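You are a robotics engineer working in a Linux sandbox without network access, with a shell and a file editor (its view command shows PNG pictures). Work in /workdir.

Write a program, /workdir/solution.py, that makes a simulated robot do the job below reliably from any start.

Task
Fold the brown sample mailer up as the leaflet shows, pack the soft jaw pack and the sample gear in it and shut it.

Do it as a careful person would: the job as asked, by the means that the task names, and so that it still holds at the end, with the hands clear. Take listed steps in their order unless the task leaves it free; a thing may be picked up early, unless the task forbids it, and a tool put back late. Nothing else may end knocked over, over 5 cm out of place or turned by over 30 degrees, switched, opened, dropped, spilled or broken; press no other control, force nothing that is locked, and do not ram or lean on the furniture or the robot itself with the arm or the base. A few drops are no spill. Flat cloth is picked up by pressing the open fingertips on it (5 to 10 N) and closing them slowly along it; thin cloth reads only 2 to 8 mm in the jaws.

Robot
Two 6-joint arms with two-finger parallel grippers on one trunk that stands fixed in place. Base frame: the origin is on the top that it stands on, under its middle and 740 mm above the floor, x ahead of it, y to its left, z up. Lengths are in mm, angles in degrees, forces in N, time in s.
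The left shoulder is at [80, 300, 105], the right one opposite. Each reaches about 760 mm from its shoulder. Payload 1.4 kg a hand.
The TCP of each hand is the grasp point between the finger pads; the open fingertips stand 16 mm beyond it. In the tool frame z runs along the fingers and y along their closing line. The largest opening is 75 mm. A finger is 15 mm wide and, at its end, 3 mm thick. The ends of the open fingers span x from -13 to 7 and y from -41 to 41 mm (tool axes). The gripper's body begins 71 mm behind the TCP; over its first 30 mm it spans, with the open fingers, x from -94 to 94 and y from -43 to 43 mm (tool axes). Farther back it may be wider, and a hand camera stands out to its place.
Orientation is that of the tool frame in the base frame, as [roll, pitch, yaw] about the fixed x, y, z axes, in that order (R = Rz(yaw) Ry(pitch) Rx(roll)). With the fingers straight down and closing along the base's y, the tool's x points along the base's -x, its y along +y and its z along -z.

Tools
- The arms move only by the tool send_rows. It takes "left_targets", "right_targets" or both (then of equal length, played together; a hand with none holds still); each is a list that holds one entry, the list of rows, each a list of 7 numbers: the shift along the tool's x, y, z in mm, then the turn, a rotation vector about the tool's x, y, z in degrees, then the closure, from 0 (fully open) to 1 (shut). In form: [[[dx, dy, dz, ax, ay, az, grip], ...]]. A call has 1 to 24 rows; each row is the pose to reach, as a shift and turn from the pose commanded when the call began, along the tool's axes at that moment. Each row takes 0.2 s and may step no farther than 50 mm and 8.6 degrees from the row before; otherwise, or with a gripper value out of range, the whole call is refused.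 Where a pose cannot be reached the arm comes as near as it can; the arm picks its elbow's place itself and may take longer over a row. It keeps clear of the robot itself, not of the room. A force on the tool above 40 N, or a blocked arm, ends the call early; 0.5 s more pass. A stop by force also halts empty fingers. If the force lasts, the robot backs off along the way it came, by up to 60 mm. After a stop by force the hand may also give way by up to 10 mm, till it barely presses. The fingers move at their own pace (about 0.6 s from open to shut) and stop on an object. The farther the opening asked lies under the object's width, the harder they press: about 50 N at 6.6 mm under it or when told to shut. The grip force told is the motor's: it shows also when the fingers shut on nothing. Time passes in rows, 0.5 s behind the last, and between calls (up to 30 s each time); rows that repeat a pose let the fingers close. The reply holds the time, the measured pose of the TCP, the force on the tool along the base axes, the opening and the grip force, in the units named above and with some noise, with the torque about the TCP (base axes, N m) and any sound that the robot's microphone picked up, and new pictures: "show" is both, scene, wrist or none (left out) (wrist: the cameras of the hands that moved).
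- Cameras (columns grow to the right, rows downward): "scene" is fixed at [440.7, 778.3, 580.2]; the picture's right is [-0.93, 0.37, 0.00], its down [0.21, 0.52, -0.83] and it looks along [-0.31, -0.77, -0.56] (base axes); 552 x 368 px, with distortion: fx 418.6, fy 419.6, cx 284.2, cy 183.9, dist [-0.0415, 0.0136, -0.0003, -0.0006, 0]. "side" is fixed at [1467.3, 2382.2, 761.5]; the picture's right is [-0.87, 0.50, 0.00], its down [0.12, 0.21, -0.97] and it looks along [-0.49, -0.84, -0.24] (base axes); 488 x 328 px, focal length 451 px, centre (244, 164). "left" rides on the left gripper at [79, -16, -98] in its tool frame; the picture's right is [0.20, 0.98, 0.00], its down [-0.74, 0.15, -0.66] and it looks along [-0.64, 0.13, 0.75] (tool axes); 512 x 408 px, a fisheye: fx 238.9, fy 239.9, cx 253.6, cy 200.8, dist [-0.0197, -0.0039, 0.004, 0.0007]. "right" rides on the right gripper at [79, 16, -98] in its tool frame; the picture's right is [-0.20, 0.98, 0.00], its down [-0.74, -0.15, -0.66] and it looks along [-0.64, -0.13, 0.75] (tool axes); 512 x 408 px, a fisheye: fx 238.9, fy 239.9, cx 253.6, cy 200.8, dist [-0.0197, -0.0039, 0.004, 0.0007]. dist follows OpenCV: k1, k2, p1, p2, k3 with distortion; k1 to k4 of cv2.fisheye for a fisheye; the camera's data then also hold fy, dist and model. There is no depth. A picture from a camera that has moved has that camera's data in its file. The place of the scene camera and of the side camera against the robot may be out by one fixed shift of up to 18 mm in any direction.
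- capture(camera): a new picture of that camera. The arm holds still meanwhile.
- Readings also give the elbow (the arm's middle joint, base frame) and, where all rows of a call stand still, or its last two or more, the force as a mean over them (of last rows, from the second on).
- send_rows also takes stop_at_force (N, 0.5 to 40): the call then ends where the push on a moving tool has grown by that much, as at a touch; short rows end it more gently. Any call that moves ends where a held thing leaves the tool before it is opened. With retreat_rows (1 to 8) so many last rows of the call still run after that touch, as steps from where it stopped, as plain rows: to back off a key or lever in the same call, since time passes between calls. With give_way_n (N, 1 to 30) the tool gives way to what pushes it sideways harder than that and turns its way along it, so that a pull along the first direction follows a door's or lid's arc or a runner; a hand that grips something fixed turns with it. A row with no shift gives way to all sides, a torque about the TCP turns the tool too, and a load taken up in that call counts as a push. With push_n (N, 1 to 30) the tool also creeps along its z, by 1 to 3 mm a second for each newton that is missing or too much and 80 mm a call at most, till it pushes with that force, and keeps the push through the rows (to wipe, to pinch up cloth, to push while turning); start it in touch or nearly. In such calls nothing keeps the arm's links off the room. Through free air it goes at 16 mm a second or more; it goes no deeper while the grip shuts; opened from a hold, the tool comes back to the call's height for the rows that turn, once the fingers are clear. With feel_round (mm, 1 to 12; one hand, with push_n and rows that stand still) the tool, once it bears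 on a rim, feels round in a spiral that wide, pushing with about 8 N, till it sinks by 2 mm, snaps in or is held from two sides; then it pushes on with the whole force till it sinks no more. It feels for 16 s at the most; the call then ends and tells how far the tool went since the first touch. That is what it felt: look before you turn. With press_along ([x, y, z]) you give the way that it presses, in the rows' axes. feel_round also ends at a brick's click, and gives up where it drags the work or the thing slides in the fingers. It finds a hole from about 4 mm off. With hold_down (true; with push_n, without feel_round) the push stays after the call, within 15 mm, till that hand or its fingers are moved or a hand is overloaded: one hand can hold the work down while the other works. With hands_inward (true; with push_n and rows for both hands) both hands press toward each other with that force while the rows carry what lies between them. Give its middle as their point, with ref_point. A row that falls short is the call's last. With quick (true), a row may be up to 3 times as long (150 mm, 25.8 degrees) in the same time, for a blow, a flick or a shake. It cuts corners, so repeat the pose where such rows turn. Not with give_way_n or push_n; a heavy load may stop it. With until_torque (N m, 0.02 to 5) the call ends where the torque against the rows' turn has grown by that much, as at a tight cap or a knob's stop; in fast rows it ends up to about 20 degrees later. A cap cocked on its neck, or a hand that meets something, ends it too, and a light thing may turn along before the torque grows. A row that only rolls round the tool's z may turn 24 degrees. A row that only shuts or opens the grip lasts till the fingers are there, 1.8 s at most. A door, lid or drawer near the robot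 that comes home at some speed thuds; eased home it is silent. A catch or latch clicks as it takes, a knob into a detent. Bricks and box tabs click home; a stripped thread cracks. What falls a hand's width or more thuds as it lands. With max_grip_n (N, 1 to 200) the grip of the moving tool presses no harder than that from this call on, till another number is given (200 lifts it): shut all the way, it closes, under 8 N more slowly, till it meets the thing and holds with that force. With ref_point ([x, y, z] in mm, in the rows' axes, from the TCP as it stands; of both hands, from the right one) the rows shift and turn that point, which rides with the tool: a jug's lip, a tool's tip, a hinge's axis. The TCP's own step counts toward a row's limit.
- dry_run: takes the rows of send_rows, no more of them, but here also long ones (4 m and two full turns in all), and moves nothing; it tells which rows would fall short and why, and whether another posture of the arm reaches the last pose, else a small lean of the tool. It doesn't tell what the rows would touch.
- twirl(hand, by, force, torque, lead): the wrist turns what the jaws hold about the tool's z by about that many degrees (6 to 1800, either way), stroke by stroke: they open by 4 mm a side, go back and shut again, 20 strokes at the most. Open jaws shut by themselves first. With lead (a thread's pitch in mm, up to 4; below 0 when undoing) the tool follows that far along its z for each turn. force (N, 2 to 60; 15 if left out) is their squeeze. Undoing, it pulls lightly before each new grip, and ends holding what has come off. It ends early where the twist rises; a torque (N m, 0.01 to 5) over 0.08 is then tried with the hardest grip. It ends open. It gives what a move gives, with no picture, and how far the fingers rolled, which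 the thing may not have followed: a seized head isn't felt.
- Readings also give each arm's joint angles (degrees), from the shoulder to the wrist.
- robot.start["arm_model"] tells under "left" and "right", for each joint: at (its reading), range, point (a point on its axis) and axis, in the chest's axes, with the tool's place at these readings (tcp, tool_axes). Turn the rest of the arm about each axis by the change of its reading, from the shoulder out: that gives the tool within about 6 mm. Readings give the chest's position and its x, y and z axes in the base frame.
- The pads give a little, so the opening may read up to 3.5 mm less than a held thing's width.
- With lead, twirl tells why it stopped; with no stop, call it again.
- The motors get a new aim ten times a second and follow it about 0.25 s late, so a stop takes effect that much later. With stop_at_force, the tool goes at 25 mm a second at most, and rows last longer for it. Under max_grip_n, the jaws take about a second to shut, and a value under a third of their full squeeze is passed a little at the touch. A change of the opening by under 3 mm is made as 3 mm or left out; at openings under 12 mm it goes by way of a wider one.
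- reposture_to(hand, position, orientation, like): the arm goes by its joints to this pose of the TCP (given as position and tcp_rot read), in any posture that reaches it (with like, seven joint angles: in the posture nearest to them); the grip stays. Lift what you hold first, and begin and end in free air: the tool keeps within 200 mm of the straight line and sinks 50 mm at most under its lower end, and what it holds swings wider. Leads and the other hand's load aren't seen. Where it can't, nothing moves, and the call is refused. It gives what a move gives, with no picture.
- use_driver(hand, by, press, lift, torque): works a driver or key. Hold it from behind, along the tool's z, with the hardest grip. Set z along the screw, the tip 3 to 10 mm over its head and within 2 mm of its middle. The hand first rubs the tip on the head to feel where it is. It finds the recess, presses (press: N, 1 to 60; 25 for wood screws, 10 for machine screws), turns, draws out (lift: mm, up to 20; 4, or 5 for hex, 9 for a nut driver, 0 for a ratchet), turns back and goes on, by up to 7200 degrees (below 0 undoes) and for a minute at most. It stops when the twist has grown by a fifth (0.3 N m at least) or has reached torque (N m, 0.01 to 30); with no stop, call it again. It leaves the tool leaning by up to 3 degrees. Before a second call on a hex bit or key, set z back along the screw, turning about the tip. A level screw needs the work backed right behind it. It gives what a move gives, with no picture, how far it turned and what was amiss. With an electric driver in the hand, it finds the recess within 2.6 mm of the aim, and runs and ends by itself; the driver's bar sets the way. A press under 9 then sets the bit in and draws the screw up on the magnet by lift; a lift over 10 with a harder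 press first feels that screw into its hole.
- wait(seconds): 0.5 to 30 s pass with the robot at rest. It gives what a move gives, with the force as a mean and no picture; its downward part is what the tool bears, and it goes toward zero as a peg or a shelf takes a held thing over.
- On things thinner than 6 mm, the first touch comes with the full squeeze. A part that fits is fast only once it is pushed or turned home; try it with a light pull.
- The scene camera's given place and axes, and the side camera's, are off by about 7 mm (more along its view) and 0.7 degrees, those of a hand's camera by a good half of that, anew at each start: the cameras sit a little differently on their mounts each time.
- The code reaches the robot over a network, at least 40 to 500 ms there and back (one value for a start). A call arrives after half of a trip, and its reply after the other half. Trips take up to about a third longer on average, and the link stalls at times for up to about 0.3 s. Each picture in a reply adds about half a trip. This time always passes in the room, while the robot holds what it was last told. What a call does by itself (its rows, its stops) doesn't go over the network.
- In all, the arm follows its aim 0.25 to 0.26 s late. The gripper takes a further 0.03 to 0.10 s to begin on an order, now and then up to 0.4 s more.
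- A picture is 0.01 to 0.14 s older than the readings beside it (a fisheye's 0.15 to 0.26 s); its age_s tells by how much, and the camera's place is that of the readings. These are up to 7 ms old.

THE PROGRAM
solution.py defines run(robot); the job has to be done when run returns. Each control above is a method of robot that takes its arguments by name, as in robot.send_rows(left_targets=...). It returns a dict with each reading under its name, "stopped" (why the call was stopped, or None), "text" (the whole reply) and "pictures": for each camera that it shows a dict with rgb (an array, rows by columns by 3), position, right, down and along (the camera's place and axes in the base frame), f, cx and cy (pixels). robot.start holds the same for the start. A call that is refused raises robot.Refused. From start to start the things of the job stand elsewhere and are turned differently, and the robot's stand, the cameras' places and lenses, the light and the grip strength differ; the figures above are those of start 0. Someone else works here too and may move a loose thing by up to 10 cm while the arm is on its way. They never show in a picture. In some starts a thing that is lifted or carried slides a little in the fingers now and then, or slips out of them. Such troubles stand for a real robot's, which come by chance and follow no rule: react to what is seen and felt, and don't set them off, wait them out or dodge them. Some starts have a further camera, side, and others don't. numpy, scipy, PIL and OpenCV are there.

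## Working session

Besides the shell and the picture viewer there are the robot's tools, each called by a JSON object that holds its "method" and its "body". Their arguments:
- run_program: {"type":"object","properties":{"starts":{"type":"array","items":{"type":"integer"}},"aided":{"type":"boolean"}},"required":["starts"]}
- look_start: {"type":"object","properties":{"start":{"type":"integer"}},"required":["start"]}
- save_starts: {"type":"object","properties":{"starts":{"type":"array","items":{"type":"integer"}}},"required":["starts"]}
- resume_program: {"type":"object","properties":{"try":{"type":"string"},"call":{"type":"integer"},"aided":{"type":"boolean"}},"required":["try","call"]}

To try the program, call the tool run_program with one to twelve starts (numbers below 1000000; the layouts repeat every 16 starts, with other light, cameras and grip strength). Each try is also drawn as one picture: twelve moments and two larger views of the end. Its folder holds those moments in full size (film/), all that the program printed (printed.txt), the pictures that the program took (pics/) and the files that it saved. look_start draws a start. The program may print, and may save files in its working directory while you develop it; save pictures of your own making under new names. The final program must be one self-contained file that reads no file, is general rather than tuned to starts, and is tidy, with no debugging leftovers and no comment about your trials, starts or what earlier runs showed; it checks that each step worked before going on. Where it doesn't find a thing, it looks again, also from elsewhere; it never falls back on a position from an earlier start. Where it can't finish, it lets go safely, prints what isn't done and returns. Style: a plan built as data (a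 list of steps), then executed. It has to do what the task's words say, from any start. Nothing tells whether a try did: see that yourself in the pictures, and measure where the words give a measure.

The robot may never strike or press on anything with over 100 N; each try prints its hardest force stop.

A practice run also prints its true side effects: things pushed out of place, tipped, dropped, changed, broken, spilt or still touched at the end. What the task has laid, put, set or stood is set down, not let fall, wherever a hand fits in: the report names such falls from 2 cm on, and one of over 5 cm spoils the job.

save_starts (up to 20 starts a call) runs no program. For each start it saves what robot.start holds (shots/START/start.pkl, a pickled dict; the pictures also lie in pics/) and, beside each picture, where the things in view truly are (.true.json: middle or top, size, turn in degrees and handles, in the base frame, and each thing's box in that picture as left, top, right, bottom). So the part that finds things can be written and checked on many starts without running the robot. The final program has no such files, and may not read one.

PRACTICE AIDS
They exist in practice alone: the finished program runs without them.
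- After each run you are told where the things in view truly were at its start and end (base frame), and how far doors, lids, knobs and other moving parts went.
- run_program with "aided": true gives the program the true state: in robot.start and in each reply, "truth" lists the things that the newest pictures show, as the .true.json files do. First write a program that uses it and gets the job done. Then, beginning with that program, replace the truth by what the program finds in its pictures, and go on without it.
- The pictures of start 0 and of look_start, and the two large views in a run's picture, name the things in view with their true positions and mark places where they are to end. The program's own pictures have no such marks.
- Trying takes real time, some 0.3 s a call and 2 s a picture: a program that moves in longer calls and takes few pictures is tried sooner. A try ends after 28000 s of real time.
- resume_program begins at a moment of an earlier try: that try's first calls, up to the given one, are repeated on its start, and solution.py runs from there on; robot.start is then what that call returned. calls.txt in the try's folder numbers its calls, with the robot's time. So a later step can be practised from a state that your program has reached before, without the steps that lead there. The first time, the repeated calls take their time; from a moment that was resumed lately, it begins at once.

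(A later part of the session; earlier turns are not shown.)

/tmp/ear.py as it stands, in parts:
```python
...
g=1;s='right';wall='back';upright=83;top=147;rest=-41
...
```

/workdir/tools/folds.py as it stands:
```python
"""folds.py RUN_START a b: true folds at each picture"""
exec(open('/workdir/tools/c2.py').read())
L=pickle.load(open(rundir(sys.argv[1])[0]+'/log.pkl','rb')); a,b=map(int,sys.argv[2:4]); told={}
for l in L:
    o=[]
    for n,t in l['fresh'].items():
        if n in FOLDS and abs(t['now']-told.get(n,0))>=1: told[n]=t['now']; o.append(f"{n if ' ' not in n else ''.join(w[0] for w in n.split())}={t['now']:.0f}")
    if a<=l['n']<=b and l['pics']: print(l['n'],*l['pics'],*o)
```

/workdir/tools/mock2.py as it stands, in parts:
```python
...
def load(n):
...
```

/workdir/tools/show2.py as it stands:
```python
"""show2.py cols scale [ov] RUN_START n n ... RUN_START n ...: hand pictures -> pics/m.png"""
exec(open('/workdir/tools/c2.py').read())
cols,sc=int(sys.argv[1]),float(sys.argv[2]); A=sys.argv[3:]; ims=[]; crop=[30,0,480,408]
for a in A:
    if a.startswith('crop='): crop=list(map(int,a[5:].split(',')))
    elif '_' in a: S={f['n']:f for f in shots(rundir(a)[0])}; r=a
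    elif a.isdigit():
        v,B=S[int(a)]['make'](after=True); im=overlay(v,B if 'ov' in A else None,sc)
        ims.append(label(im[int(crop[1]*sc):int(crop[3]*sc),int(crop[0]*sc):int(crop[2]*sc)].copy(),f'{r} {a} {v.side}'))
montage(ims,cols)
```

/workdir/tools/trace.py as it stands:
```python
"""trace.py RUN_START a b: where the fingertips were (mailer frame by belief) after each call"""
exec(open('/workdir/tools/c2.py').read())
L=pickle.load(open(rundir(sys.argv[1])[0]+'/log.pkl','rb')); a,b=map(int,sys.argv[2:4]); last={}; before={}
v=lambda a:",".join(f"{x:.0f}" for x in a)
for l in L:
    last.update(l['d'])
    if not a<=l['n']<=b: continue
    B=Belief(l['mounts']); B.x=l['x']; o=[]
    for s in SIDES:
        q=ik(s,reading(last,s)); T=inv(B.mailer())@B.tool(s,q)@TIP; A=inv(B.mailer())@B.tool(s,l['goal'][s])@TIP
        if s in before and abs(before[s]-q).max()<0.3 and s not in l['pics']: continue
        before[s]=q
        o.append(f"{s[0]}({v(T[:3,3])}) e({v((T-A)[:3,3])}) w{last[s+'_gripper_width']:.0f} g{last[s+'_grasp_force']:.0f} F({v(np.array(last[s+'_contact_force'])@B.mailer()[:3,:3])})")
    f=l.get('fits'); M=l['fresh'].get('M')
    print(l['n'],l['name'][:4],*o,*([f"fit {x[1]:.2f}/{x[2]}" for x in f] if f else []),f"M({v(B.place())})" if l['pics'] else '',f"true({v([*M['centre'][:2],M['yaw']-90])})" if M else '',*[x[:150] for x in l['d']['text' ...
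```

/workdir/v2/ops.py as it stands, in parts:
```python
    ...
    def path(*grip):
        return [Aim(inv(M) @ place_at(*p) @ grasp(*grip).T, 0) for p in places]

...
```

{"method": "run_program", "body": {"starts": [12,1,0,5], "aided": true}}

```text
start 12: the program ran to its end; ended at 817 s after 389 calls; force stops 0; side effects: none; picture: runs/077_start12/film.png
truly, at the start (base frame, mm): brown sample mailer middle [242.0, 49.0, 2.0], turned 63.0 degrees; soft jaw pack middle [238.0, 337.0, 10.0], turned 59.0 degrees; brown sample mailer inside top [239.0, 51.0, 3.0], turned 63.0 degrees; sample gear middle [55.0, -159.0, 9.0], turned -108.0 degrees; brown sample mailer right inner wall middle [330.0, 225.0, 2.0], turned to 0.0 degrees (shut 90.0, open 0.0); brown sample mailer right wall top middle [315.0, 195.0, 2.0], turned to 0.0 degrees (shut 90.0, open 0.0); brown sample mailer right outer wall middle [300.0, 165.0, 2.0], turned to -0.0 degrees (shut 90.0, open 0.0); brown sample mailer right front ear middle [372.0, 118.0, 2.0], turned to -0.0 degrees (shut 90.0, open 0.0); thumb nut middle [265.0, -438.0, 7.0], turned 90.0 degrees; brown sample mailer right back ear middle [219.0, 195.0, 2.0], turned to 0.0 degrees (shut 90.0, open 0.0); thumb nut middle [200.0, -438.0, 7.0], turned 90.0 degrees; brown sample mailer left front ear middle [265.0, -96.0, 2.0], turned to -0.0 degrees (shut 90.0, open 0.0); brown sample mailer right lid wing middle [136.0, 224.0, 2.0], turned to 0.0 degrees (shut 90.0, open 0.0); saddle clamp middle [205.0, -518.0, 8.0], turned 97.0 degrees; brown sample mailer front wall middle [320.0, 10.0, 2.0], turned to 0.0 degrees (shut 90.0, open 0.0); brown sample mailer left inner wall middle [155.0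, -126.0, 2.0], turned to 0.0 degrees (shut 90.0, open 0.0)
truly, at the end (base frame, mm): brown sample mailer middle [312.0, -3.0, 2.0], turned -96.0 degrees; soft jaw pack middle [319.0, 370.0, 10.0], turned -1.0 degrees; brown sample mailer inside top [316.0, -4.0, 3.0], turned -96.0 degrees; sample gear middle [305.0, -386.0, 9.0], turned -108.0 degrees; brown sample mailer right front ear middle [260.0, -95.0, 37.0], turned to 87.2 degrees (shut 90.0, open 0.0); brown sample mailer right back ear middle [333.0, -102.0, 30.0], turned to 88.0 degrees (shut 90.0, open 0.0); brown sample mailer right lid wing middle [381.0, -120.0, 113.0], turned to 0.1 degrees (shut 90.0, open 0.0); brown sample mailer front wall middle [246.0, 3.0, 30.0], turned to 70.3 degrees (shut 90.0, open 0.0); brown sample mailer right outer wall middle [299.0, -132.0, 2.0], turned to 0.4 degrees (shut 90.0, open 0.0); brown sample mailer right wall top middle [296.0, -165.0, 2.0], turned to -0.7 degrees (shut 90.0, open 0.0); brown sample mailer lid middle [391.0, -11.0, 112.0], turned to -26.9 degrees (shut 90.0, open 0.0); brown sample mailer right inner wall middle [293.0, -198.0, 9.0], turned to 13.0 degrees (shut 90.0, open 0.0); brown sample mailer back wall middle [368.0, -9.0, 32.0], turned to 90.8 degrees (shut 90.0, open 0.0); brown sample mailer left wall top middle [325.0, 132.0, 53.0], turned to 32.4 degrees (shut 90.0, open 0.0); brown sample mailer tuck flap middle [421.0, -14.0, 187.0], turned to 12.7 degrees (shut 90.0, open 0.0); brown sample mailer left inner wall middle [323.0, 105.0, 68.0], turned to 72.8 degrees (shut 90.0, open 0.0)
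truly, parts that move: brown sample mailer right inner wall turns from 90 (shut) to 0 (open) degrees: 0 at the start, 0 to 31.5 on the way, 13 at the end; brown sample mailer right wall top turns from 90 (shut) to 0 (open) degrees: 0 at the start, -0.8 to 1.3 on the way, -0.7 at the end; brown sample mailer right outer wall turns from 90 (shut) to 0 (open) degrees: -0 at the start, -0.2 to 0.7 on the way, 0.4 at the end; brown sample mailer right front ear turns from 90 (shut) to 0 (open) degrees: -0 at the start, -0 to 150.7 on the way, 87.2 at the end; brown sample mailer right back ear turns from 90 (shut) to 0 (open) degrees: 0 at the start, -70.3 to 151.8 on the way, 88 at the end; brown sample mailer left front ear turns from 90 (shut) to 0 (open) degrees: -0 at the start, -0 to 152.9 on the way, 85.6 at the end; brown sample mailer right lid wing turns from 90 (shut) to 0 (open) degrees: 0 at the start, 0 to 0.1 on the way, 0.1 at the end; brown sample mailer front wall turns from 90 (shut) to 0 (open) degrees: 0 at the start, 0 to 121.7 on the way, 70.3 at the end
ight [-1, -35, 8] 5/5 left [  36.  -225.7] -1 at-1.1 at-5.4 w56.0 z0.4 w55.7 g15.7
  failed 169 right [ 36.  225.7] 1 at-1.5 at-9.6 w53.1 z0.3 w51.6 g0.0
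  failed 180 right [ 36.  225.7] 1 at-0.3 at-3.2 w55.1 z0.5 w52.2 g0.0
  failed 191 right [ 36.  225.7] 1 at-1.2 at-5.9 w53.6 z0.2 w51.3 g0.1
8@209 li=13 carry right [-1, -35, 8] 2/2 right [ 36.  225.7] 1 at-2.4 at-5.7 w56.3 z0.2 w55.7 g13.1
9@229 front=61 back=74 lfe=87 lbe=88
10@249 back=69 rfe=89 rbe=93
  failed 322 front=70[70?] tuck=13 ro=90[52] rt=40[36] ri=111[68] rfe=85 
   262 righted r(-21,96,19) e(-0,-1,-6) w2.6 front=87 back=92 
   268 clamped r(1,96,13) e(3,-0,-1) w2.3  walls 89.2 90.9 
   273 roll5 l(27,-104,71) e(0,-0,-0) w60.9 lfe=90 ro=90 rt=6 ri=22 
   275 roll9 l(-35,-87,23) e(-1,8,2) w19.1 lbe=90 rt=64 ri=106 rfe=93 
   277 squeezed l(-35,-92,22) e(-1,3,2) w8.4 ri=115 rfe=90 rbe=90 
   280 pressed l(-30,-96,9) e(4,-1,-2) w9.3 rt=68 ri=112 
   284 squeezed l(-35,-92,17) e(-1,3,6) w8.4  
   287 pressed l(-31,-95,9) e(3,-0,-2) w9.0  
   291 squeezed l(-36,-92,17) e(-2,3,6) w8.4  
   294 pressed l(-31,-95,9) e(3,-0,-2) w9.3  
   298 squeezed l(-36,-92,17) e(-2,3,6) w8.4  
   301 pressed l(-31,-96,9) e(3,-1,-2) w9.3  
   305 squeezed l(-36,-92,17) e(-2,3,6) w8.4  
   308 pressed l(-31,-96,9) e(3,-1,-2) w9.3  
   312 squeezed l(-36,-92,17) e(-2,3,6) w8.4  
   315 pressed l(-31,-95,8) e(3,-0,-3) w9.3 
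  failed 388 front=70[70?] rt=32 rfe=86 
   336 righted r(-19,97,18) e(2,1,-7) w2.6 front=88 lfe=87 ro=51 ri=66 
   342 clamped r(1,97,12) e(3,1,-2) w2.3 lfe=90 walls 86.4 91.0 
   347 roll5 l(28,-105,70) e(1,-2,-2) w58.3 ro=62 
   349 roll9 l(-46,-71,52) e(-12,24,31) w51.3 lfe=88 ro=84 rt=9 ri=109 rfe=113 
   351 squeezed l(-50,-71,55) e(-16,24,35) w34.2 front=91 ro=89 rt=0 ri=118 rfe=118 
   354 squeezed l(-51,-72,55) e(-17,23,35) w29.3 ri=122 rfe=114 
   357 squeezed l(-45,-83,39) e(-11,12,19) w9.9 rt=52 ri=125 rfe=90 
   360 pressed l(-35,-91,11) e(-1,4,0) w11.3 rt=59 ri=120 
   364 squeezed l(-40,-89,17) e(-6,6,6) w9.0  
   367 pressed l(-35,-91,11) e(-1,4,-0) w10.1 rt=61 
   371 squeezed l(-38,-89,17) e(-4,6,6) w8.7 ri=118 
   374 pressed l(-34,-91,10) e(-0,4,-1) w9.9  
   378 squeezed l(-38,-89,17) e(-4,6,6) w9.0  
   381 pressed l(-33,-92,9) e(1,3,-2) w9.9  shifted [-6.  6. -1.] 0.67
Not done: roll in the first side; roll in the second side; pack the soft jaw pack; pack the sample gear; fold in the first wing; fold in the second wing; bend the tuck flap; shut the lid.
real 1104s cpu 43s

start 1: the program ran to its end; ended at 969 s after 443 calls; force stops 0; side effects: none; picture: runs/077_start1/film.png
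truly, at the start (base frame, mm): brown sample mailer middle [240.0, 112.0, 2.0], turned 54.0 degrees; soft jaw pack middle [177.0, 381.0, 10.0], turned 63.0 degrees; brown sample mailer inside top [237.0, 115.0, 3.0], turned 54.0 degrees; sample gear middle [137.0, -140.0, 9.0], turned 31.0 degrees; chuck piston middle [220.0, 675.0, 19.0], turned 90.0 degrees; knurled work stop middle [210.0, 585.0, 7.0], turned 90.0 degrees; chuck cover middle [85.0, 620.0, 12.0], turned 110.0 degrees; thumb nut middle [315.0, -388.0, 7.0], turned 90.0 degrees; thumb nut middle [250.0, -388.0, 7.0], turned 90.0 degrees; saddle clamp middle [255.0, -468.0, 8.0], turned 97.0 degrees; ribbed hand grip middle [165.0, -379.0, 24.0], turned 90.0 degrees; knob holder middle [165.0, -378.0, 4.0], turned 90.0 degrees; saddle clamp middle [255.0, -543.0, 8.0], turned 85.0 degrees; half shell middle [165.0, -468.0, 8.0], turned 84.0 degrees; brown sample mailer left front ear middle [240.0, -35.0, 2.0], turned to -0.0 degrees (shut 90.0, open 0.0); brown sample mailer right lid wing middle [163.0, 302.0, 2.0], turned to 0.0 degrees (shut 90.0, open 0.0)
truly, at the end (base frame, mm): brown sample mailer middle [285.0, 1.0, 2.0], turned -90.0 degrees; soft jaw pack middle [288.0, 34.0, 13.0], turned -1.0 degrees; brown sample mailer inside top [289.0, 1.0, 3.0], turned -90.0 degrees; sample gear middle [290.0, -34.0, 12.0], turned 78.0 degrees; thumb nut middle [315.0, -388.0, 7.0], turned 90.0 degrees; thumb nut middle [250.0, -388.0, 7.0], turned 90.0 degrees; ribbed hand grip middle [165.0, -379.0, 24.0], turned 90.0 degrees; knob holder middle [165.0, -378.0, 4.0], turned 90.0 degrees; saddle clamp middle [255.0, -468.0, 8.0], turned 97.0 degrees; brown sample mailer right wall top middle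 [285.0, -94.0, 63.0], turned to 85.9 degrees (shut 90.0, open 0.0); brown sample mailer left wall top middle [286.0, 96.0, 63.0], turned to 87.3 degrees (shut 90.0, open 0.0); brown sample mailer right outer wall middle [285.0, -97.0, 32.0], turned to 89.6 degrees (shut 90.0, open 0.0); brown sample mailer left outer wall middle [286.0, 100.0, 32.0], turned to 89.5 degrees (shut 90.0, open 0.0); brown sample mailer right back ear middle [316.0, -94.0, 30.0], turned to 89.5 degrees (shut 90.0, open 0.0); brown sample mailer right inner wall middle [285.0, -90.0, 33.0], turned to 93.4 degrees (shut 90.0, open 0.0); brown sample mailer right front ear middle [253.0, -94.0, 31.0], turned to 89.5 degrees (shut 90.0, open 0.0)
truly, parts that move: brown sample mailer left front ear turns from 90 (shut) to 0 (open) degrees: -0 at the start, -0 to 153.6 on the way, 89.5 at the end; brown sample mailer right lid wing turns from 90 (shut) to 0 (open) degrees: 0 at the start, 0 to 161.1 on the way, 93.4 at the end; brown sample mailer right outer wall turns from 90 (shut) to 0 (open) degrees: -0 at the start, -0.2 to 90.4 on the way, 89.6 at the end; brown sample mailer right back ear turns from 90 (shut) to 0 (open) degrees: 0 at the start, -69.1 to 157.5 on the way, 89.5 at the end; brown sample mailer right wall top turns from 90 (shut) to 0 (open) degrees: 0 at the start, -0.7 to 98.1 on the way, 85.9 at the end; brown sample mailer right inner wall turns from 90 (shut) to 0 (open) degrees: 0 at the start, 0 to 110.3 on the way, 93.4 at the end; brown sample mailer right front ear turns from 90 (shut) to 0 (open) degrees: -0 at the start, -0 to 152.1 on the way, 89.5 at the end; brown sample mailer back wall turns from 90 (shut) to 0 (open) degrees: -0 at the start, -0 to 158.3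 on the way, 91.2 at the end
,49,7) e(-4,-1,2) w75.0 front=20 
   96 50 l(56,51,30) e(-3,1,-2) w75.0 front=45 100!right hand out of reach, approached as far as the arm can: row 3 (row 
4@125 front=74 
   118 butt l(31,48,47) e(-6,-2,-1) w75.0 front=77 
   120 50 l(45,47,34) e(-15,-3,2) w75.0 front=62
5@146 tuck=12 carry left [-1, -35, 8] 31/31 right [-283.    0.] 1 at-2.5 at-5.7 w51.4 z0.2 w51.4 g8.6
6@172 back=158[90] lid=-54[-24] tuck=12[5?] lbe=-69[-35] rbe=-69[-35?] rw=-5[0] 
   155 swung r(-45,-55,149) e(-1,0,-1) w0.0 back=90 lid=8 tuck=15 
   157 left r(-199,-53,20) e(1,2,-2) w0.0 back=44 lid=1 
   159 in r(-103,-56,26) e(0,-1,1) w0.0  
   163 squashed r(-18,-54,21) e(-8,1,-4) w0.0 back=148 lid=-37 tuck=12 lbe=-33 rbe=-33 rw=-6 
   166 squashed r(-15,-54,14) e(-4,1,-10) w0.0 back=158 lid=-54 lbe=-69 rbe=-69
7@200 back=84 lid=-25 lbe=-35 ri=13 rbe=-35 rw=-1 carry left [-1, 35, 8] 13/21 carry right [-1, -35, 8] 5/5 left [  36.  -225.7] -1 at-2.1 at-5.9 w56.7 z0.7 w55.4 g10.0
8@212 li=13 right [ 36.  225.7] 1 at-2.8 at-5.6 w55.9 z0.5 w55.4 g14.3
  failed 232 front=65 back=80 lfe=87[82] lbe=92
9@245 tuck=12 lfe=90
10@265 back=70 rfe=89 rbe=90
11@302 
   278 righted r(-21,97,20) e(0,1,-5) w2.6 front=87 back=92 lbe=90 
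   284 clamped r(-1,96,14) e(1,-0,-0) w2.1  walls 88.1 90.2 
   289 roll5 l(28,-103,71) e(1,0,-0) w60.7 ro=90 rt=6 ri=21 
   291 roll9 l(-36,-85,23) e(-2,10,2) w27.2 rt=98 ri=62 
   293 squeezed l(-38,-92,24) e(-4,3,4) w8.5 rt=70 ri=110 295!heard: click, click 
   296 pressed l(-34,-96,9) e(-0,-1,-2) w9.4 rt=88 ri=93
12@326 li=94[90] walls 88.8 90.5 
   313 roll5 r(27,104,72) e(1,0,0) w60.5 lo=90 lt=7 li=22 
   315 roll9 r(-36,86,23) e(-2,-9,2) w26.3 lt=98 li=63 
   317 squeezed r(-37,93,24) e(-3,-2,4) w8.6 lt=70 li=110 319!heard: click, click 
   320 pressed r(-33,97,8) e(1,2,-3) w9.4 lt=86 li=94
13@346 li=93 pack 0.91 [-2. -2.] pack 0.86 [-3. -1.] z51 w44.9 inside 0.82
14@372 gear 0.94 [0. 1.] gear 0.95 [0. 1.] z52 w52.4 inside 0.89
15@388 lid=-21 tuck=9 lw=94 
   384 wing held r(-62,60,131) e(2,1,-2) w17.9 lid=-12 tuck=3 lw=161
16@404 lid=-20 tuck=9 rw=93 
   400 wing held l(-61,-60,132) e(4,-1,-1) w17.4 lid=-11 tuck=2 rw=159
17@421 lid=-22 tuck=60 holder [ -9.3 -97.   62.1] 
   416 bent r(-91,10,165) e(0,-2,3) w2.3 front=90 back=89 lid=-28 tuck=105
18@443 lid=91 tuck=88 holder [ -8.7 -96.3  62.1] 
   432 shut5 r(27,5,110) e(2,0,0) w36.1 lid=53 tuck=108 
   434 shut7 r(34,5,85) e(-1,0,1) w36.8 lid=67 tuck=111
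The mailer is folded, packed and shut.
real 1257s cpu 46s

start 0: the program ran to its end; ended at 794 s after 380 calls; force stops 0; side effects: none; picture: runs/077_start0/film.png
truly, at the start (base frame, mm): brown sample mailer middle [209.0, 88.0, 2.0], turned 106.0 degrees; soft jaw pack middle [246.0, 379.0, 10.0], turned -64.0 degrees; brown sample mailer inside top [206.0, 87.0, 3.0], turned 106.0 degrees; sample gear middle [109.0, -145.0, 9.0], turned -9.0 degrees; thumb nut middle [315.0, -388.0, 7.0], turned 90.0 degrees; brown sample mailer right front ear middle [258.0, 227.0, 2.0], turned to -0.0 degrees (shut 90.0, open 0.0); thumb nut middle [250.0, -388.0, 7.0], turned 90.0 degrees; brown sample mailer front wall middle [293.0, 112.0, 2.0], turned to 0.0 degrees (shut 90.0, open 0.0); saddle clamp middle [255.0, -468.0, 8.0], turned 97.0 degrees; brown sample mailer right wall top middle [164.0, 245.0, 2.0], turned to 0.0 degrees (shut 90.0, open 0.0); brown sample mailer right outer wall middle [173.0, 212.0, 2.0], turned to -0.0 degrees (shut 90.0, open 0.0); ribbed hand grip middle [165.0, -379.0, 24.0], turned 90.0 degrees; brown sample mailer left inner wall middle [264.0, -100.0, 2.0], turned to 0.0 degrees (shut 90.0, open 0.0); brown sample mailer right inner wall middle [155.0, 276.0, 2.0], turned to 0.0 degrees (shut 90.0, open 0.0); knob holder middle [165.0, -378.0, 4.0], turned 90.0 degrees; brown sample mailer left wall top middle [255.0, -68.0, 2.0], turned to 0.0 degrees (shut 90.0, open 0.0)
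truly, at the end (base frame, mm): brown sample mailer middle [295.0, 4.0, 2.0], turned -92.0 degrees; soft jaw pack middle [300.0, 34.0, 13.0], turned 179.0 degrees; brown sample mailer inside top [299.0, 4.0, 3.0], turned -92.0 degrees; sample gear middle [300.0, -29.0, 12.0], turned 9.0 degrees; thumb nut middle [315.0, -388.0, 7.0], turned 90.0 degrees; thumb nut middle [250.0, -388.0, 7.0], turned 90.0 degrees; ribbed hand grip middle [165.0, -379.0, 24.0], turned 90.0 degrees; knob holder middle [165.0, -378.0, 4.0], turned 90.0 degrees; saddle clamp middle [255.0, -468.0, 8.0], turned 97.0 degrees; brown sample mailer left wall top middle [297.0, 99.0, 63.0], turned to 89.4 degrees (shut 90.0, open 0.0); brown sample mailer left outer wall middle [297.0, 103.0, 32.0], turned to 89.5 degrees (shut 90.0, open 0.0); brown sample mailer right wall top middle [292.0, -91.0, 63.0], turned to 90.1 degrees (shut 90.0, open 0.0); brown sample mailer left inner wall middle [297.0, 95.0, 33.0], turned to 89.9 degrees (shut 90.0, open 0.0); brown sample mailer left lid wing middle [298.0, 91.0, 38.0], turned to 89.8 degrees (shut 90.0, open 0.0); brown sample mailer right outer wall middle [292.0, -94.0, 32.0], turned to 89.5 degrees (shut 90.0, open 0.0); brown sample mailer right inner wall middle [292.0, -87.0, 33.0], turned to 89.2 degrees (shut 90.0, open 0.0)
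truly, parts that move: brown sample mailer right front ear turns from 90 (shut) to 0 (open) degrees: -0 at the start, -0.1 to 148.4 on the way, 89.5 at the end; brown sample mailer front wall turns from 90 (shut) to 0 (open) degrees: 0 at the start, 0 to 133.5 on the way, 89.2 at the end; brown sample mailer right wall top turns from 90 (shut) to 0 (open) degrees: 0 at the start, -0.8 to 95.6 on the way, 90.1 at the end; brown sample mailer right outer wall turns from 90 (shut) to 0 (open) degrees: -0 at the start, -0.2 to 90.4 on the way, 89.5 at the end; brown sample mailer left inner wall turns from 90 (shut) to 0 (open) degrees: 0 at the start, 0 to 109.4 on the way, 89.9 at the end; brown sample mailer right inner wall turns from 90 (shut) to 0 (open) degrees: 0 at the start, 0 to 109.8 on the way, 89.2 at the end; brown sample mailer left wall top turns from 90 (shut) to 0 (open) degrees: 0 at the start, -0.4 to 96.4 on the way, 89.4 at the end; brown sample mailer right back ear turns from 90 (shut) to 0 (open) degrees: 0 at the start, -62.9 to 153.5 on the way, 89.5 at the end
 gear 0.95 [0. 3.] gear 0.95 [0. 0.] aside [ 280. -350.   70.]
3@61 front=17 left [117.5 -35. ] -1 at-2.9 at-7.0 w60.8 z-0.9 w57.0 g13.5
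4@75 front=77 
   68 butt l(73,51,6) e(-4,1,0) w75.0 front=20 
   70 50 l(56,52,32) e(-3,2,-0) w75.0 front=51
5@95 tuck=13 carry left [-1, -35, 8] 22/22 right [-283.    0.] 1 at-2.0 at-7.7 w55.5 z-0.8 w51.1 g9.8
6@121 Merr[-8.1  1.1  0.8] tilt0 front=73[78] back=89 lid=-24 tuck=13[4] lbe=-63[-33] rbe=-63[-35?] rw=-1 
   104 swung r(-45,-54,148) e(-1,1,-2) w0.0 front=73 back=90 lid=8 tuck=16 
   106 left r(-198,-54,20) e(2,1,-2) w0.0 back=44 lid=1 
   108 in r(-102,-56,26) e(1,-1,0) w0.0  
   112 squashed r(-17,-54,22) e(-7,1,-2) w0.0 back=148 lid=-36 tuck=13 lbe=-31 rbe=-31 rw=-6 
   115 squashed r(-14,-54,17) e(-4,1,-7) w0.0 back=157 lid=-51 lbe=-63 rbe=-63
7@149 front=77 back=82 lbe=-32 ri=13 rbe=-32 carry left [-1, 35, 8] 13/21 carry right [-1, -35, 8] 5/5 left [  36.  -225.7] -1 at-1.9 at-5.9 w56.4 z-0.0 w56.1 g9.3
8@160 Merr[-11.8  -1.3   0.4] tilt0 li=12 right [ 36.  225.7] 1 at-7.6 w53.9 z-0.7 w53.3 g2.9
9@181 front=67 lfe=86 lbe=89
10@201 back=70 rfe=88 rbe=90
11@238 lfe=86 
   214 righted r(-20,97,18) e(1,0,-6) w2.8 front=88 back=90 
   220 clamped r(0,97,12) e(2,0,-2) w2.2 lfe=89 walls 88.5 89.7 
   225 roll5 l(27,-104,70) e(1,-0,-2) w60.8 ro=90 rt=6 ri=21 
   227 roll9 l(-34,-87,22) e(-0,8,1) w23.6 rt=96 ri=66 
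   229 squeezed l(-37,-92,23) e(-3,3,3) w8.4 rt=71 ri=109 231!heard: click, click 
   232 pressed l(-31,-95,6) e(3,0,-5) w9.3 rt=90 ri=90
12@262 tuck=13 walls 89.0 90.1 
   249 roll5 r(28,104,71) e(2,1,-1) w60.5 lo=90 lt=9 li=22 lfe=90 
   251 roll9 r(-34,88,22) e(0,-7,1) w23.2 lt=96 li=66 
   253 squeezed r(-35,94,24) e(-1,-1,4) w8.7 lt=70 li=110 255!heard: click, click 
   256 pressed r(-30,97,7) e(4,2,-4) w9.6 lt=91 li=89
13@282 pack 0.89 [ 2. -6.] pack 0.86 [ 1. -3.] z50 w44.6 inside 0.79
14@309 gear 0.95 [1. 3.] gear 0.96 [0. 2.] z52 w52.4 inside 0.91
15@325 lid=-20 tuck=9 lw=90 
   321 wing held r(-60,60,132) e(4,1,-0) w17.4 lid=-11 tuck=3 lw=160
16@341 lid=-20 tuck=9 rw=90 
   337 wing held l(-61,-60,133) e(4,-1,-0) w17.4 lid=-11 tuck=3 rw=159
17@358 lid=-22 tuck=60 holder [ -8.  -96.7  61.4] 
   353 bent r(-91,11,164) e(0,-1,3) w2.2 back=88 lid=-28 tuck=106
18@380 Merr[-11.    2.6   0.7] tilt0 lid=91 tuck=88 holder [ -9.3 -96.3  61.7] 
   369 shut5 r(29,7,108) e(4,2,-1) w36.0 lid=54 tuck=108 
   371 shut7 r(35,6,83) e(2,3,-2) w39.1 lid=69
The mailer is folded, packed and shut.
real 1050s cpu 40s

start 5: the program ran to its end; ended at 844 s after 387 calls; force stops 1, the hardest at 40 N; side effects: none; picture: runs/077_start5/film.png
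truly, at the start (base frame, mm): brown sample mailer middle [210.0, 63.0, 2.0], turned 111.0 degrees; soft jaw pack middle [283.0, 323.0, 10.0], turned -151.0 degrees; brown sample mailer inside top [207.0, 61.0, 3.0], turned 111.0 degrees; sample gear middle [297.0, -222.0, 9.0], turned 117.0 degrees; brown sample mailer right front ear middle [247.0, 206.0, 2.0], turned to -0.0 degrees (shut 90.0, open 0.0); thumb nut middle [265.0, -438.0, 7.0], turned 90.0 degrees; brown sample mailer left inner wall middle [281.0, -120.0, 2.0], turned to 0.0 degrees (shut 90.0, open 0.0); brown sample mailer front wall middle [291.0, 94.0, 2.0], turned to 0.0 degrees (shut 90.0, open 0.0); thumb nut middle [200.0, -438.0, 7.0], turned 90.0 degrees; brown sample mailer left wall top middle [269.0, -89.0, 2.0], turned to 0.0 degrees (shut 90.0, open 0.0); brown sample mailer right wall top middle [152.0, 215.0, 2.0], turned to 0.0 degrees (shut 90.0, open 0.0); brown sample mailer right outer wall middle [164.0, 183.0, 2.0], turned to -0.0 degrees (shut 90.0, open 0.0); brown sample mailer right inner wall middle [140.0, 246.0, 2.0], turned to 0.0 degrees (shut 90.0, open 0.0); brown sample mailer left outer wall middle [257.0, -57.0, 2.0], turned to -0.0 degrees (shut 90.0, open 0.0); brown sample mailer left front ear middle [333.0, -18.0, 2.0], turned to -0.0 degrees (shut 90.0, open 0.0); saddle clamp middle [205.0, -518.0, 8.0], turned 97.0 degrees
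truly, at the end (base frame, mm): brown sample mailer middle [282.0, -2.0, 2.0], turned -90.0 degrees; soft jaw pack middle [287.0, 29.0, 13.0], turned -179.0 degrees; brown sample mailer inside top [286.0, -2.0, 3.0], turned -90.0 degrees; sample gear middle [286.0, -38.0, 12.0], turned 116.0 degrees; thumb nut middle [265.0, -438.0, 7.0], turned 90.0 degrees; thumb nut middle [200.0, -438.0, 7.0], turned 90.0 degrees; brown sample mailer left wall top middle [282.0, 93.0, 63.0], turned to 85.3 degrees (shut 90.0, open 0.0); brown sample mailer right wall top middle [282.0, -97.0, 63.0], turned to 88.8 degrees (shut 90.0, open 0.0); brown sample mailer left outer wall middle [282.0, 96.0, 32.0], turned to 89.6 degrees (shut 90.0, open 0.0); brown sample mailer right outer wall middle [282.0, -101.0, 32.0], turned to 89.5 degrees (shut 90.0, open 0.0); brown sample mailer left back ear middle [313.0, 93.0, 30.0], turned to 89.5 degrees (shut 90.0, open 0.0); ribbed hand grip middle [115.0, -429.0, 24.0], turned 90.0 degrees; brown sample mailer right front ear middle [250.0, -97.0, 31.0], turned to 89.5 degrees (shut 90.0, open 0.0); brown sample mailer left inner wall middle [282.0, 89.0, 33.0], turned to 94.0 degrees (shut 90.0, open 0.0); brown sample mailer right back ear middle [313.0, -97.0, 30.0], turned to 89.5 degrees (shut 90.0, open 0.0); brown sample mailer right inner wall middle [282.0, -94.0, 33.0], turned to 90.5 degrees (shut 90.0, open 0.0)
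truly, parts that move: brown sample mailer right front ear turns from 90 (shut) to 0 (open) degrees: -0 at the start, -0.1 to 150.2 on the way, 89.5 at the end; brown sample mailer left inner wall turns from 90 (shut) to 0 (open) degrees: 0 at the start, 0 to 106.4 on the way, 94 at the end; brown sample mailer front wall turns from 90 (shut) to 0 (open) degrees: 0 at the start, 0 to 133.1 on the way, 89.2 at the end; brown sample mailer left wall top turns from 90 (shut) to 0 (open) degrees: 0 at the start, -0.7 to 97.7 on the way, 85.3 at the end; brown sample mailer right wall top turns from 90 (shut) to 0 (open) degrees: 0 at the start, -1.1 to 98.2 on the way, 88.8 at the end; brown sample mailer right outer wall turns from 90 (shut) to 0 (open) degrees: -0 at the start, -0.2 to 90.4 on the way, 89.5 at the end; brown sample mailer right inner wall turns from 90 (shut) to 0 (open) degrees: 0 at the start, 0 to 109.7 on the way, 90.5 at the end; brown sample mailer left outer wall turns from 90 (shut) to 0 (open) degrees: -0 at the start, -0.2 to 90.4 on the way, 89.6 at the end
ed 66 front=6 left [117.5  35. ] -1 at-3.9 w60.6 z-0.0 w54.3 g0.1
3@77 front=19 left [117.5  35. ] -1 at-2.4 at-6.6 w62.1 z-0.2 w57.3 g15.4
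4@91 front=77 
   84 butt l(73,51,6) e(-4,1,0) w75.0 front=23 
   86 50 l(54,52,32) e(-5,2,-0) w75.0 front=53
5@111 tuck=14 carry left [-1, -35, 8] 20/20 right [-283.    0.] 1 at-2.2 at-7.7 w54.6 z0.1 w51.3 g9.6
6@134 front=73[77] back=89 lid=-27 tuck=12[8] lbe=-72[-38] rbe=-67[-35?] rw=-5[0] 
   120 swung r(-45,-56,148) e(-1,-1,-2) w0.0 front=73 back=90 lid=8 tuck=16 
   122 left r(-200,-54,20) e(-0,1,-2) w0.0 back=44 lid=1 
   124 in r(-102,-56,25) e(1,-1,-1) w0.0  
   128 squashed r(-13,-55,18) e(-3,-0,-7) w0.0 back=159 lid=-54 tuck=12 lbe=-72 rbe=-67 rw=-5
7@162 front=77 back=82 tuck=12 lbe=-36 ri=13 rbe=-36 rw=-1 carry left [-1, 35, 8] 13/21 carry right [-1, -35, 8] 5/5 left [  36.  -225.7] -1 at-2.7 at-6.3 w56.4 z0.5 w56.1 g15.6
8@173 li=11 right [ 36.  225.7] 1 at-3.8 w54.0 z0.2 w54.0 g8.3
9@193 Merr[9.2 2.1 0.4] tilt0 front=68 lfe=87 lbe=92
10@213 back=69 rfe=88[84] rbe=88
11@254 rt=85[90] ri=94[90] rfe=90 
   226 righted r(-21,97,19) e(-0,0,-6) w2.7 front=87 back=92 lbe=89 
   232 clamped r(0,97,14) e(2,0,-0) w2.1 back=90 lfe=89 walls 88.8 88.9 
   237 roll5 l(28,-104,71) e(1,-1,-1) w61.2 ro=90 rt=6 ri=21 rfe=90 
   239 roll9 l(-34,-86,23) e(0,9,2) w24.0 rt=97 ri=64 240!stopped in row 5 (right hand): the force on the tool passed its limit  
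   245 squeezed l(-35,-92,24) e(-1,3,4) w8.7 rt=74 ri=106 247!heard: click, click 
   248 pressed l(-32,-97,8) e(2,-2,-3) w9.3 rt=85 ri=96
12@278 ri=94 walls 88.6 88.6 
   265 roll5 r(28,104,71) e(2,0,-1) w60.6 lo=90 lt=7 li=22 
   267 roll9 r(-35,84,23) e(-1,-11,2) w28.2 lt=98 li=60 
   269 squeezed r(-36,92,24) e(-2,-3,4) w8.7 lt=70 li=110 271!heard: click, click 
   272 pressed r(-35,96,12) e(-1,1,1) w9.6 lt=90 li=91
13@296 pack 0.96 [-3. -2.] pack 0.92 [ 1. -1.] z51 w44.7 inside 0.88
14@316 gear 0.94 [-1.  1.] gear 0.94 [-1.  1.] z51 w51.6 inside 0.89
15@332 lid=-21 tuck=9 lw=94 
   328 wing held r(-61,60,131) e(3,1,-2) w16.8 lid=-11 tuck=2 lw=161
16@348 lid=-20 tuck=9 rw=92 
   344 wing held l(-60,-59,132) e(4,-1,-0) w17.1 lid=-11 tuck=3 rw=160
17@365 lid=-21 tuck=60 holder [ -9.1 -95.3  62.4] 
   360 bent r(-92,11,164) e(0,-1,3) w2.4 front=90 lid=-28 tuck=105
18@387 lid=91 tuck=88 holder [ -7.7 -95.5  62.3] 
   376 shut5 r(28,6,110) e(3,1,0) w36.0 lid=53 tuck=108 
   378 shut7 r(36,5,84) e(1,1,-0) w39.3 lid=69
The mailer is folded, packed and shut.
real 1112s cpu 41s
```

```bash
cd /workdir; head -22 runs/077_start12/printed.txt | cut -c1-260; python3 tools/trace.py 77_12 250 290; python3 tools/folds.py 77_12 250 290
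```

```text
0@26 
1@40 pack 0.97 [-1. -4.] pack 0.95 [ 0. -1.] aside [310. 370.   0.]
2@56 gear 0.88 [-2. -1.] gear 0.86 [ 2. -1.] aside [ 300. -390.   58.]
3@67 front=17 right [117.5 -70. ] 1 at-1.9 at-8.7 w60.3 z-0.3 w57.4 g15.0
4@82 front=70 
   75 butt l(73,49,7) e(-5,-1,1) w75.1 front=21 
   77 50 l(56,51,30) e(-3,1,-3) w75.1 front=46
5@103 tuck=13 carry left [-1, -35, 8] 29/29 right [-283.    0.] 1 at-0.4 at-5.2 w51.0 z0.1 w51.0 g9.9
6@129 back=91 lid=-27 tuck=12[4] lbe=-70[-35?] rbe=-68[-35?] rw=-1 
   112 swung r(-45,-55,149) e(-1,-0,-1) w0.0 back=90 lid=8 tuck=16 
   114 left r(-200,-53,21) e(0,2,-1) w0.0 back=44 lid=1 
   116 in r(-103,-56,26) e(1,-1,0) w0.0  
   120 squashed r(-15,-53,20) e(-4,2,-5) w0.0 back=153 lid=-44 tuck=12 lbe=-50 rbe=-50 rw=-5 
   123 squashed r(-13,-54,16) e(-3,1,-9) w0.0 back=159 lid=-53 lbe=-70 rbe=-68
7@157 back=84 lbe=-39 ri=11 rbe=-38 carry left [-1, 35, 8] 15/23 carry right [-1, -35, 8] 5/5 left [  36.  -225.7] -1 at-1.1 at-5.4 w56.0 z0.4 w55.7 g15.7
  failed 169 right [ 36.  225.7] 1 at-1.5 at-9.6 w53.1 z0.3 w51.6 g0.0
  failed 180 right [ 36.  225.7] 1 at-0.3 at-3.2 w55.1 z0.5 w52.2 g0.0
  failed 191 right [ 36.  225.7] 1 at-1.2 at-5.9 w53.6 z0.2 w51.3 g0.1
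8@209 li=13 carry right [-1, -35, 8] 2/2 right [ 36.  225.7] 1 at-2.4 at-5.7 w56.3 z0.2 w55.7 g13.1
9@229 front=61 back=74 lfe=87 lbe=88
10@249 back=69 rfe=89 rbe=93
  failed 322 front=70[70?] tuck=13 ro=90[52] rt=40[36] ri=111[68] rfe=85 
250 send l(-9,-293,120) e(-0,0,0) w75 g0 F(-0,1,-1) r(16,79,114) e(-0,-0,1) w0 g0 F(-0,-0,-1)  
251 send r(-12,306,119) e(2,-1,-1) w75 g0 F(0,-0,-1)  
252 send l(98,-66,74) e(-1,-2,0) w30 g0 F(-1,0,0)  
253 capt l(98,-66,74) e(-1,-2,0) w30 g0 F(-1,0,0) fit 0.82/426 M(289,7,179) true(291,4,-181)
254 send l(74,-32,28) e(-0,-2,-3) w30 g0 F(-0,-1,1)  
255 send l(74,-31,28) e(-1,-1,-3) w2 g35 F(1,1,-0)  
256 send l(61,-36,29) e(2,-6,-6) w2 g34 F(2,-0,10)  
257 send r(-33,96,91) e(0,-0,-0) w31 g0 F(-0,0,-0)  
258 capt r(-33,96,91) e(0,-0,-0) w31 g0 F(-0,0,-0) fit 0.83/526 M(289,7,180) true(291,5,-181)
259 send r(-33,97,34) e(0,0,-2) w31 g0 F(0,0,1)  
260 send r(-32,95,33) e(2,-1,-4) w3 g19 F(1,0,-1)  
261 send r(-21,96,19) e(-0,-1,-6) w3 g19 F(-2,-1,6)  
262 capt r(-21,96,19) e(-0,-1,-6) w3 g19 F(-2,-1,6) M(285,10,180) true(291,5,-181)
263 send r(-20,97,23) e(1,0,-2) w20 g0 F(-0,1,0)  
264 send r(-1,96,14) e(1,-1,-0) w20 g0 F(-2,-1,1)  
265 send  
266 send  
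267 send l(58,-65,91) e(-0,-0,2) w30 g0 F(-0,1,-1)  
268 capt r(1,96,13) e(3,-0,-1) w2 g43 F(0,0,11) M(285,10,180) true(291,5,-181)
269 send l(15,-242,56) e(-0,-0,1) w0 g10 F(0,0,-1)  
270 capt l(15,-242,56) e(-0,-0,1) w0 g10 F(0,0,-1) fit 0.84/480 M(285,10,180) true(291,5,-181)
271 send l(16,-242,4) e(1,-0,-1) w0 g10 F(0,1,0)  
272 send l(27,-104,71) e(0,-0,-0) w61 g0 F(-2,-2,0)  
273 capt l(27,-104,71) e(0,-0,-0) w61 g0 F(-2,-2,0) M(285,9,180) true(289,4,-180)
274 send l(-35,-87,23) e(-1,8,2) w19 g0 F(-1,-1,0) r(-0,97,13) e(2,1,-1) w2 g43 F(1,-1,12)  
275 capt l(-35,-87,23) e(-1,8,2) w19 g0 F(-1,-1,0) M(285,9,180) true(295,2,-183)
276 send l(-35,-92,22) e(-1,3,2) w8 g48 F(0,2,2)  
277 capt l(-35,-92,22) e(-1,3,2) w8 g48 F(0,2,2) M(285,9,180) true(295,2,-183)
278 send  
279 send l(-30,-96,9) e(4,-1,-2) w9 g5 F(2,2,22)  
280 capt l(-30,-96,9) e(4,-1,-2) w9 g5 F(2,2,22) M(285,9,180) true(295,2,-183)
281 send  
282 send l(-35,-92,17) e(-1,3,6) w9 g9 F(4,0,10)  
283 send  
284 capt l(-35,-92,17) e(-1,3,6) w8 g56 F(3,-2,7) M(285,9,180) true(295,2,-183)
285 send  
286 send l(-31,-95,9) e(3,-0,-2) w9 g10 F(3,2,22)  
287 capt l(-31,-95,9) e(3,-0,-2) w9 g10 F(3,2,22) M(285,9,180) true(295,2,-183)
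288 send  
289 send l(-35,-92,17) e(-1,3,6) w9 g10 F(3,-1,8)  
290 send  
253 left
258 right front=87 back=70
262 right lbe=90 back=92
268 right lfe=89
270 left
273 left lfe=90 rt=6 ri=22 rfe=90 ro=90
275 left ri=106 rt=64 rfe=93 back=91
277 left ri=115 rbe=90 rfe=90
280 left ri=112 rt=68
284 left
287 left
```

```bash
cd /workdir; python3 tools/show2.py 3 1 77_12 268 270 273 275 277 280 2>&1 | tail -3
```

```text
(no output)
```

View /workdir/pics/m.png

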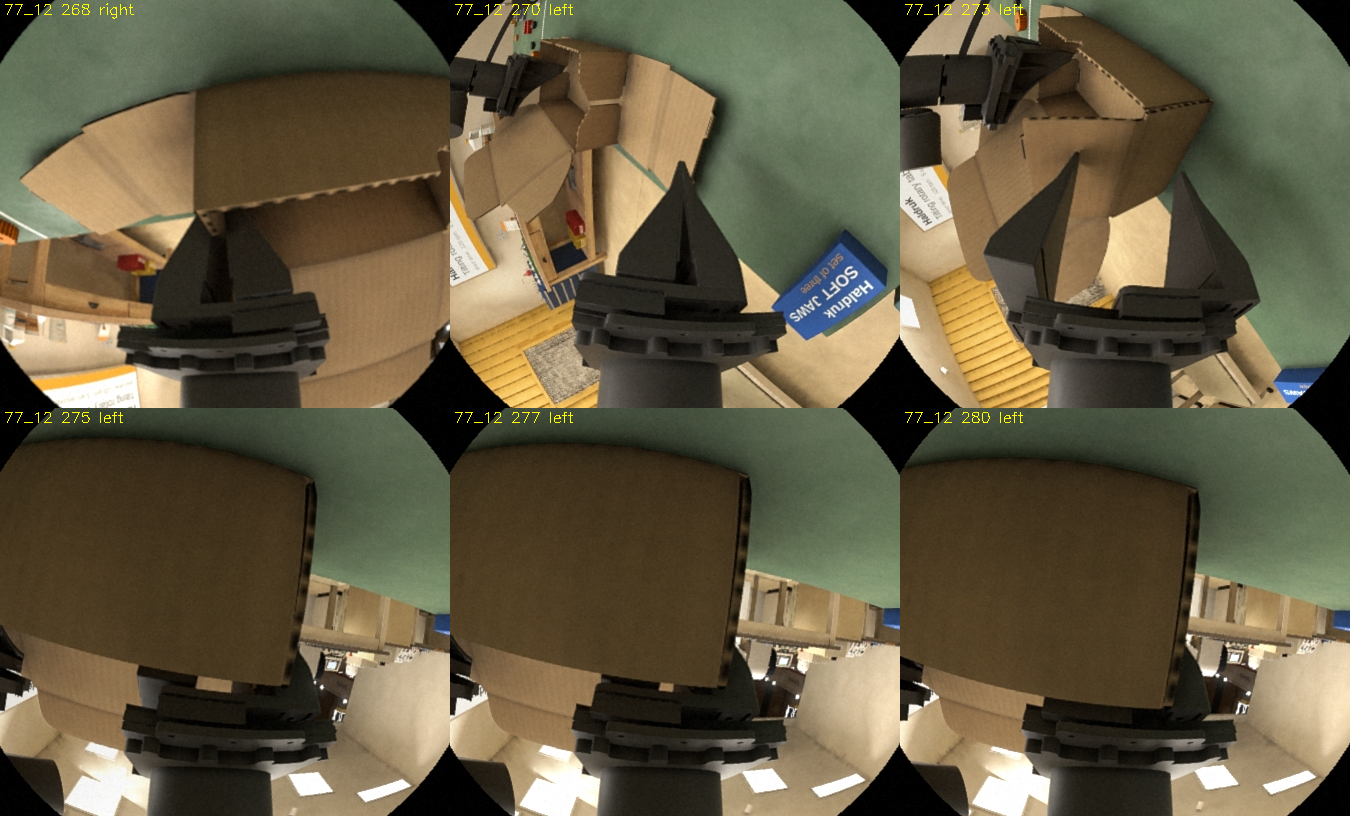

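```bash
cd /workdir; cat > /tmp/a.py <<'E'
exec(open('/workdir/tools/c2.py').read())
for run in sorted(glob.glob('/workdir/runs/07[3-9]*')):
    if not os.path.exists(run+'/log.pkl'): continue
    L=pickle.load(open(run+'/log.pkl','rb')); T={}; o=[]; tag=None; prev=None
    for l in L:
        if l['tag'].startswith(('roll','stand the back')) and l['fresh']:
            f=l['fresh']; g=lambda k:(f"{f[k]['now']:.1f}" if k in f else '-')
            side='right' if 'first' in l['tag'] else 'left'
            if l['tag'].startswith('stand'):
                if 'back' in f and f['back']['now']>80: o.append(f"b{g('back')}")
                continue
            cur=f"{g('front')}/{g('back')}/t{g(side+' top')}"
            if l['tag']!=tag: o.append('\n    '); tag=l['tag']; k=0
            k+=1
            if k<11 and cur!=prev: o.append(f"{l['n']}:{cur}")
            prev=cur
    print(run[14:],*o)
E
python3 /tmp/a.py
```

```text
073_start3 b90.8 b158.6 b88.3 
     226:64.3/68.7/t-0.5 231:87.3/69.8/t- 235:89.3/76.2/t-0.5 241:87.6/76.2/t-0.5 246:87.7/76.3/t6.3 248:87.7/76.3/t50.2 251:88.4/77.5/t47.6 254:89.5/79.4/t49.0 257:90.0/80.5/t56.9
074_start3 
     284:76.2/81.0/t31.7 289:87.0/-/t31.6 293:86.9/85.5/t- 299:87.0/85.5/t31.6 305:87.0/85.5/t31.5 307:88.5/87.6/t8.2 310:88.7/87.8/t56.4 312:88.7/87.8/t53.6 314:88.7/87.8/t58.1 
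     334:88.8/87.9/t-0.3 342:88.9/-/t6.9 344:88.4/88.0/t98.2 346:87.9/87.5/t74.9 348:88.1/89.1/t90.8 350:88.2/89.1/t91.0 355:88.9/89.2/t90.6
075_start10
075_start7 b89.3 b147.2 b82.4 
     194:62.5/64.5/t-0.8 199:87.2/66.1/t-0.8 203:87.2/87.6/t- 209:87.2/83.0/t-0.8 214:87.3/83.0/t6.4 216:87.3/83.1/t83.5 218:87.3/83.1/t71.3 220:87.5/83.1/t69.5 222:87.4/83.0/t69.6 
     288:87.2/88.4/t-1.2 293:88.7/88.4/t-1.2 296:88.9/-/t8.6 298:88.9/88.5/t98.0 300:88.9/88.5/t85.4 303:84.8/88.5/t- 305:83.9/88.5/t- 310:86.3/88.5/t- 312:86.1/86.9/t- 314:85.9/88.8/t-
076_start10 b89.2 b158.2 b87.7 
     214:66.3/68.4/t-1.3 219:87.4/69.6/t-1.3 223:87.4/91.1/t- 229:87.5/88.6/t- 231:87.5/88.6/t-1.2 234:87.5/88.7/t6.1 236:-/88.7/t95.4 238:-/88.8/t69.4 241:-/88.8/t89.4 247:87.7/88.8/t89.1 
     250:87.7/88.8/t- 255:88.1/88.8/t-0.6 258:88.3/-/t8.3 260:88.1/88.9/t98.2 262:87.4/-/t71.9 265:87.8/88.9/t85.1 271:88.9/89.1/t-
076_start12
077_start0 b89.9 b147.9 b156.6 b88.7 
     205:65.7/69.6/t-0.3 210:87.9/70.7/t- 214:87.8/90.4/t- 220:87.8/89.8/t- 222:87.8/89.8/t-0.3 225:87.9/89.8/t6.5 227:-/89.9/t95.8 229:-/89.9/t70.7 232:-/89.9/t90.2 238:88.0/89.9/t89.6 
     241:88.0/89.9/t- 246:88.6/89.9/t-0.7 249:88.8/-/t8.8 251:88.7/89.9/t95.5 253:88.6/-/t70.3 256:88.7/89.9/t91.1 262:89.0/89.9/t-
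077_start1 b89.5 b148.3 b158.3 
     269:63.3/70.1/t-0.5 274:87.3/71.2/t-0.5 278:87.3/92.1/t- 284:87.3/90.7/t- 286:87.3/90.7/t-0.5 289:87.4/90.8/t6.5 291:-/90.8/t98.0 293:-/90.7/t69.7 296:-/90.7/t87.5 302:87.5/90.7/t87.4 
     305:87.5/90.7/t- 310:88.3/90.7/t-0.5 313:88.6/-/t7.2 315:88.4/90.7/t98.0 317:88.2/-/t69.8 320:88.3/90.7/t86.0 326:89.1/90.6/t-
077_start12 b89.8 b153.0 b158.6 b91.1 
     253:60.0/68.9/t-1.2 258:87.3/70.4/t- 262:87.4/92.4/t- 268:87.4/92.1/t- 270:87.4/92.1/t-1.1 273:87.5/-/t6.4 275:-/91.4/t63.6 277:-/91.4/t64.4 280:-/91.4/t68.3 284:-/91.4/t68.6
077_start5 b90.2 b159.0 b88.6 
     217:65.7/69.4/t-0.6 222:87.1/70.2/t-0.6 226:87.0/91.8/t- 232:87.1/89.6/t-0.6 237:87.1/89.7/t6.1 239:-/89.7/t97.3 245:-/88.4/t73.8 248:-/88.4/t84.7 254:87.3/88.4/t85.2 
     257:87.3/88.4/t-1.0 262:88.3/88.4/t-1.0 265:88.4/-/t7.1 267:88.3/88.5/t98.1 269:88.2/-/t70.4 272:88.3/89.0/t89.5 278:88.9/89.2/t89.1
```

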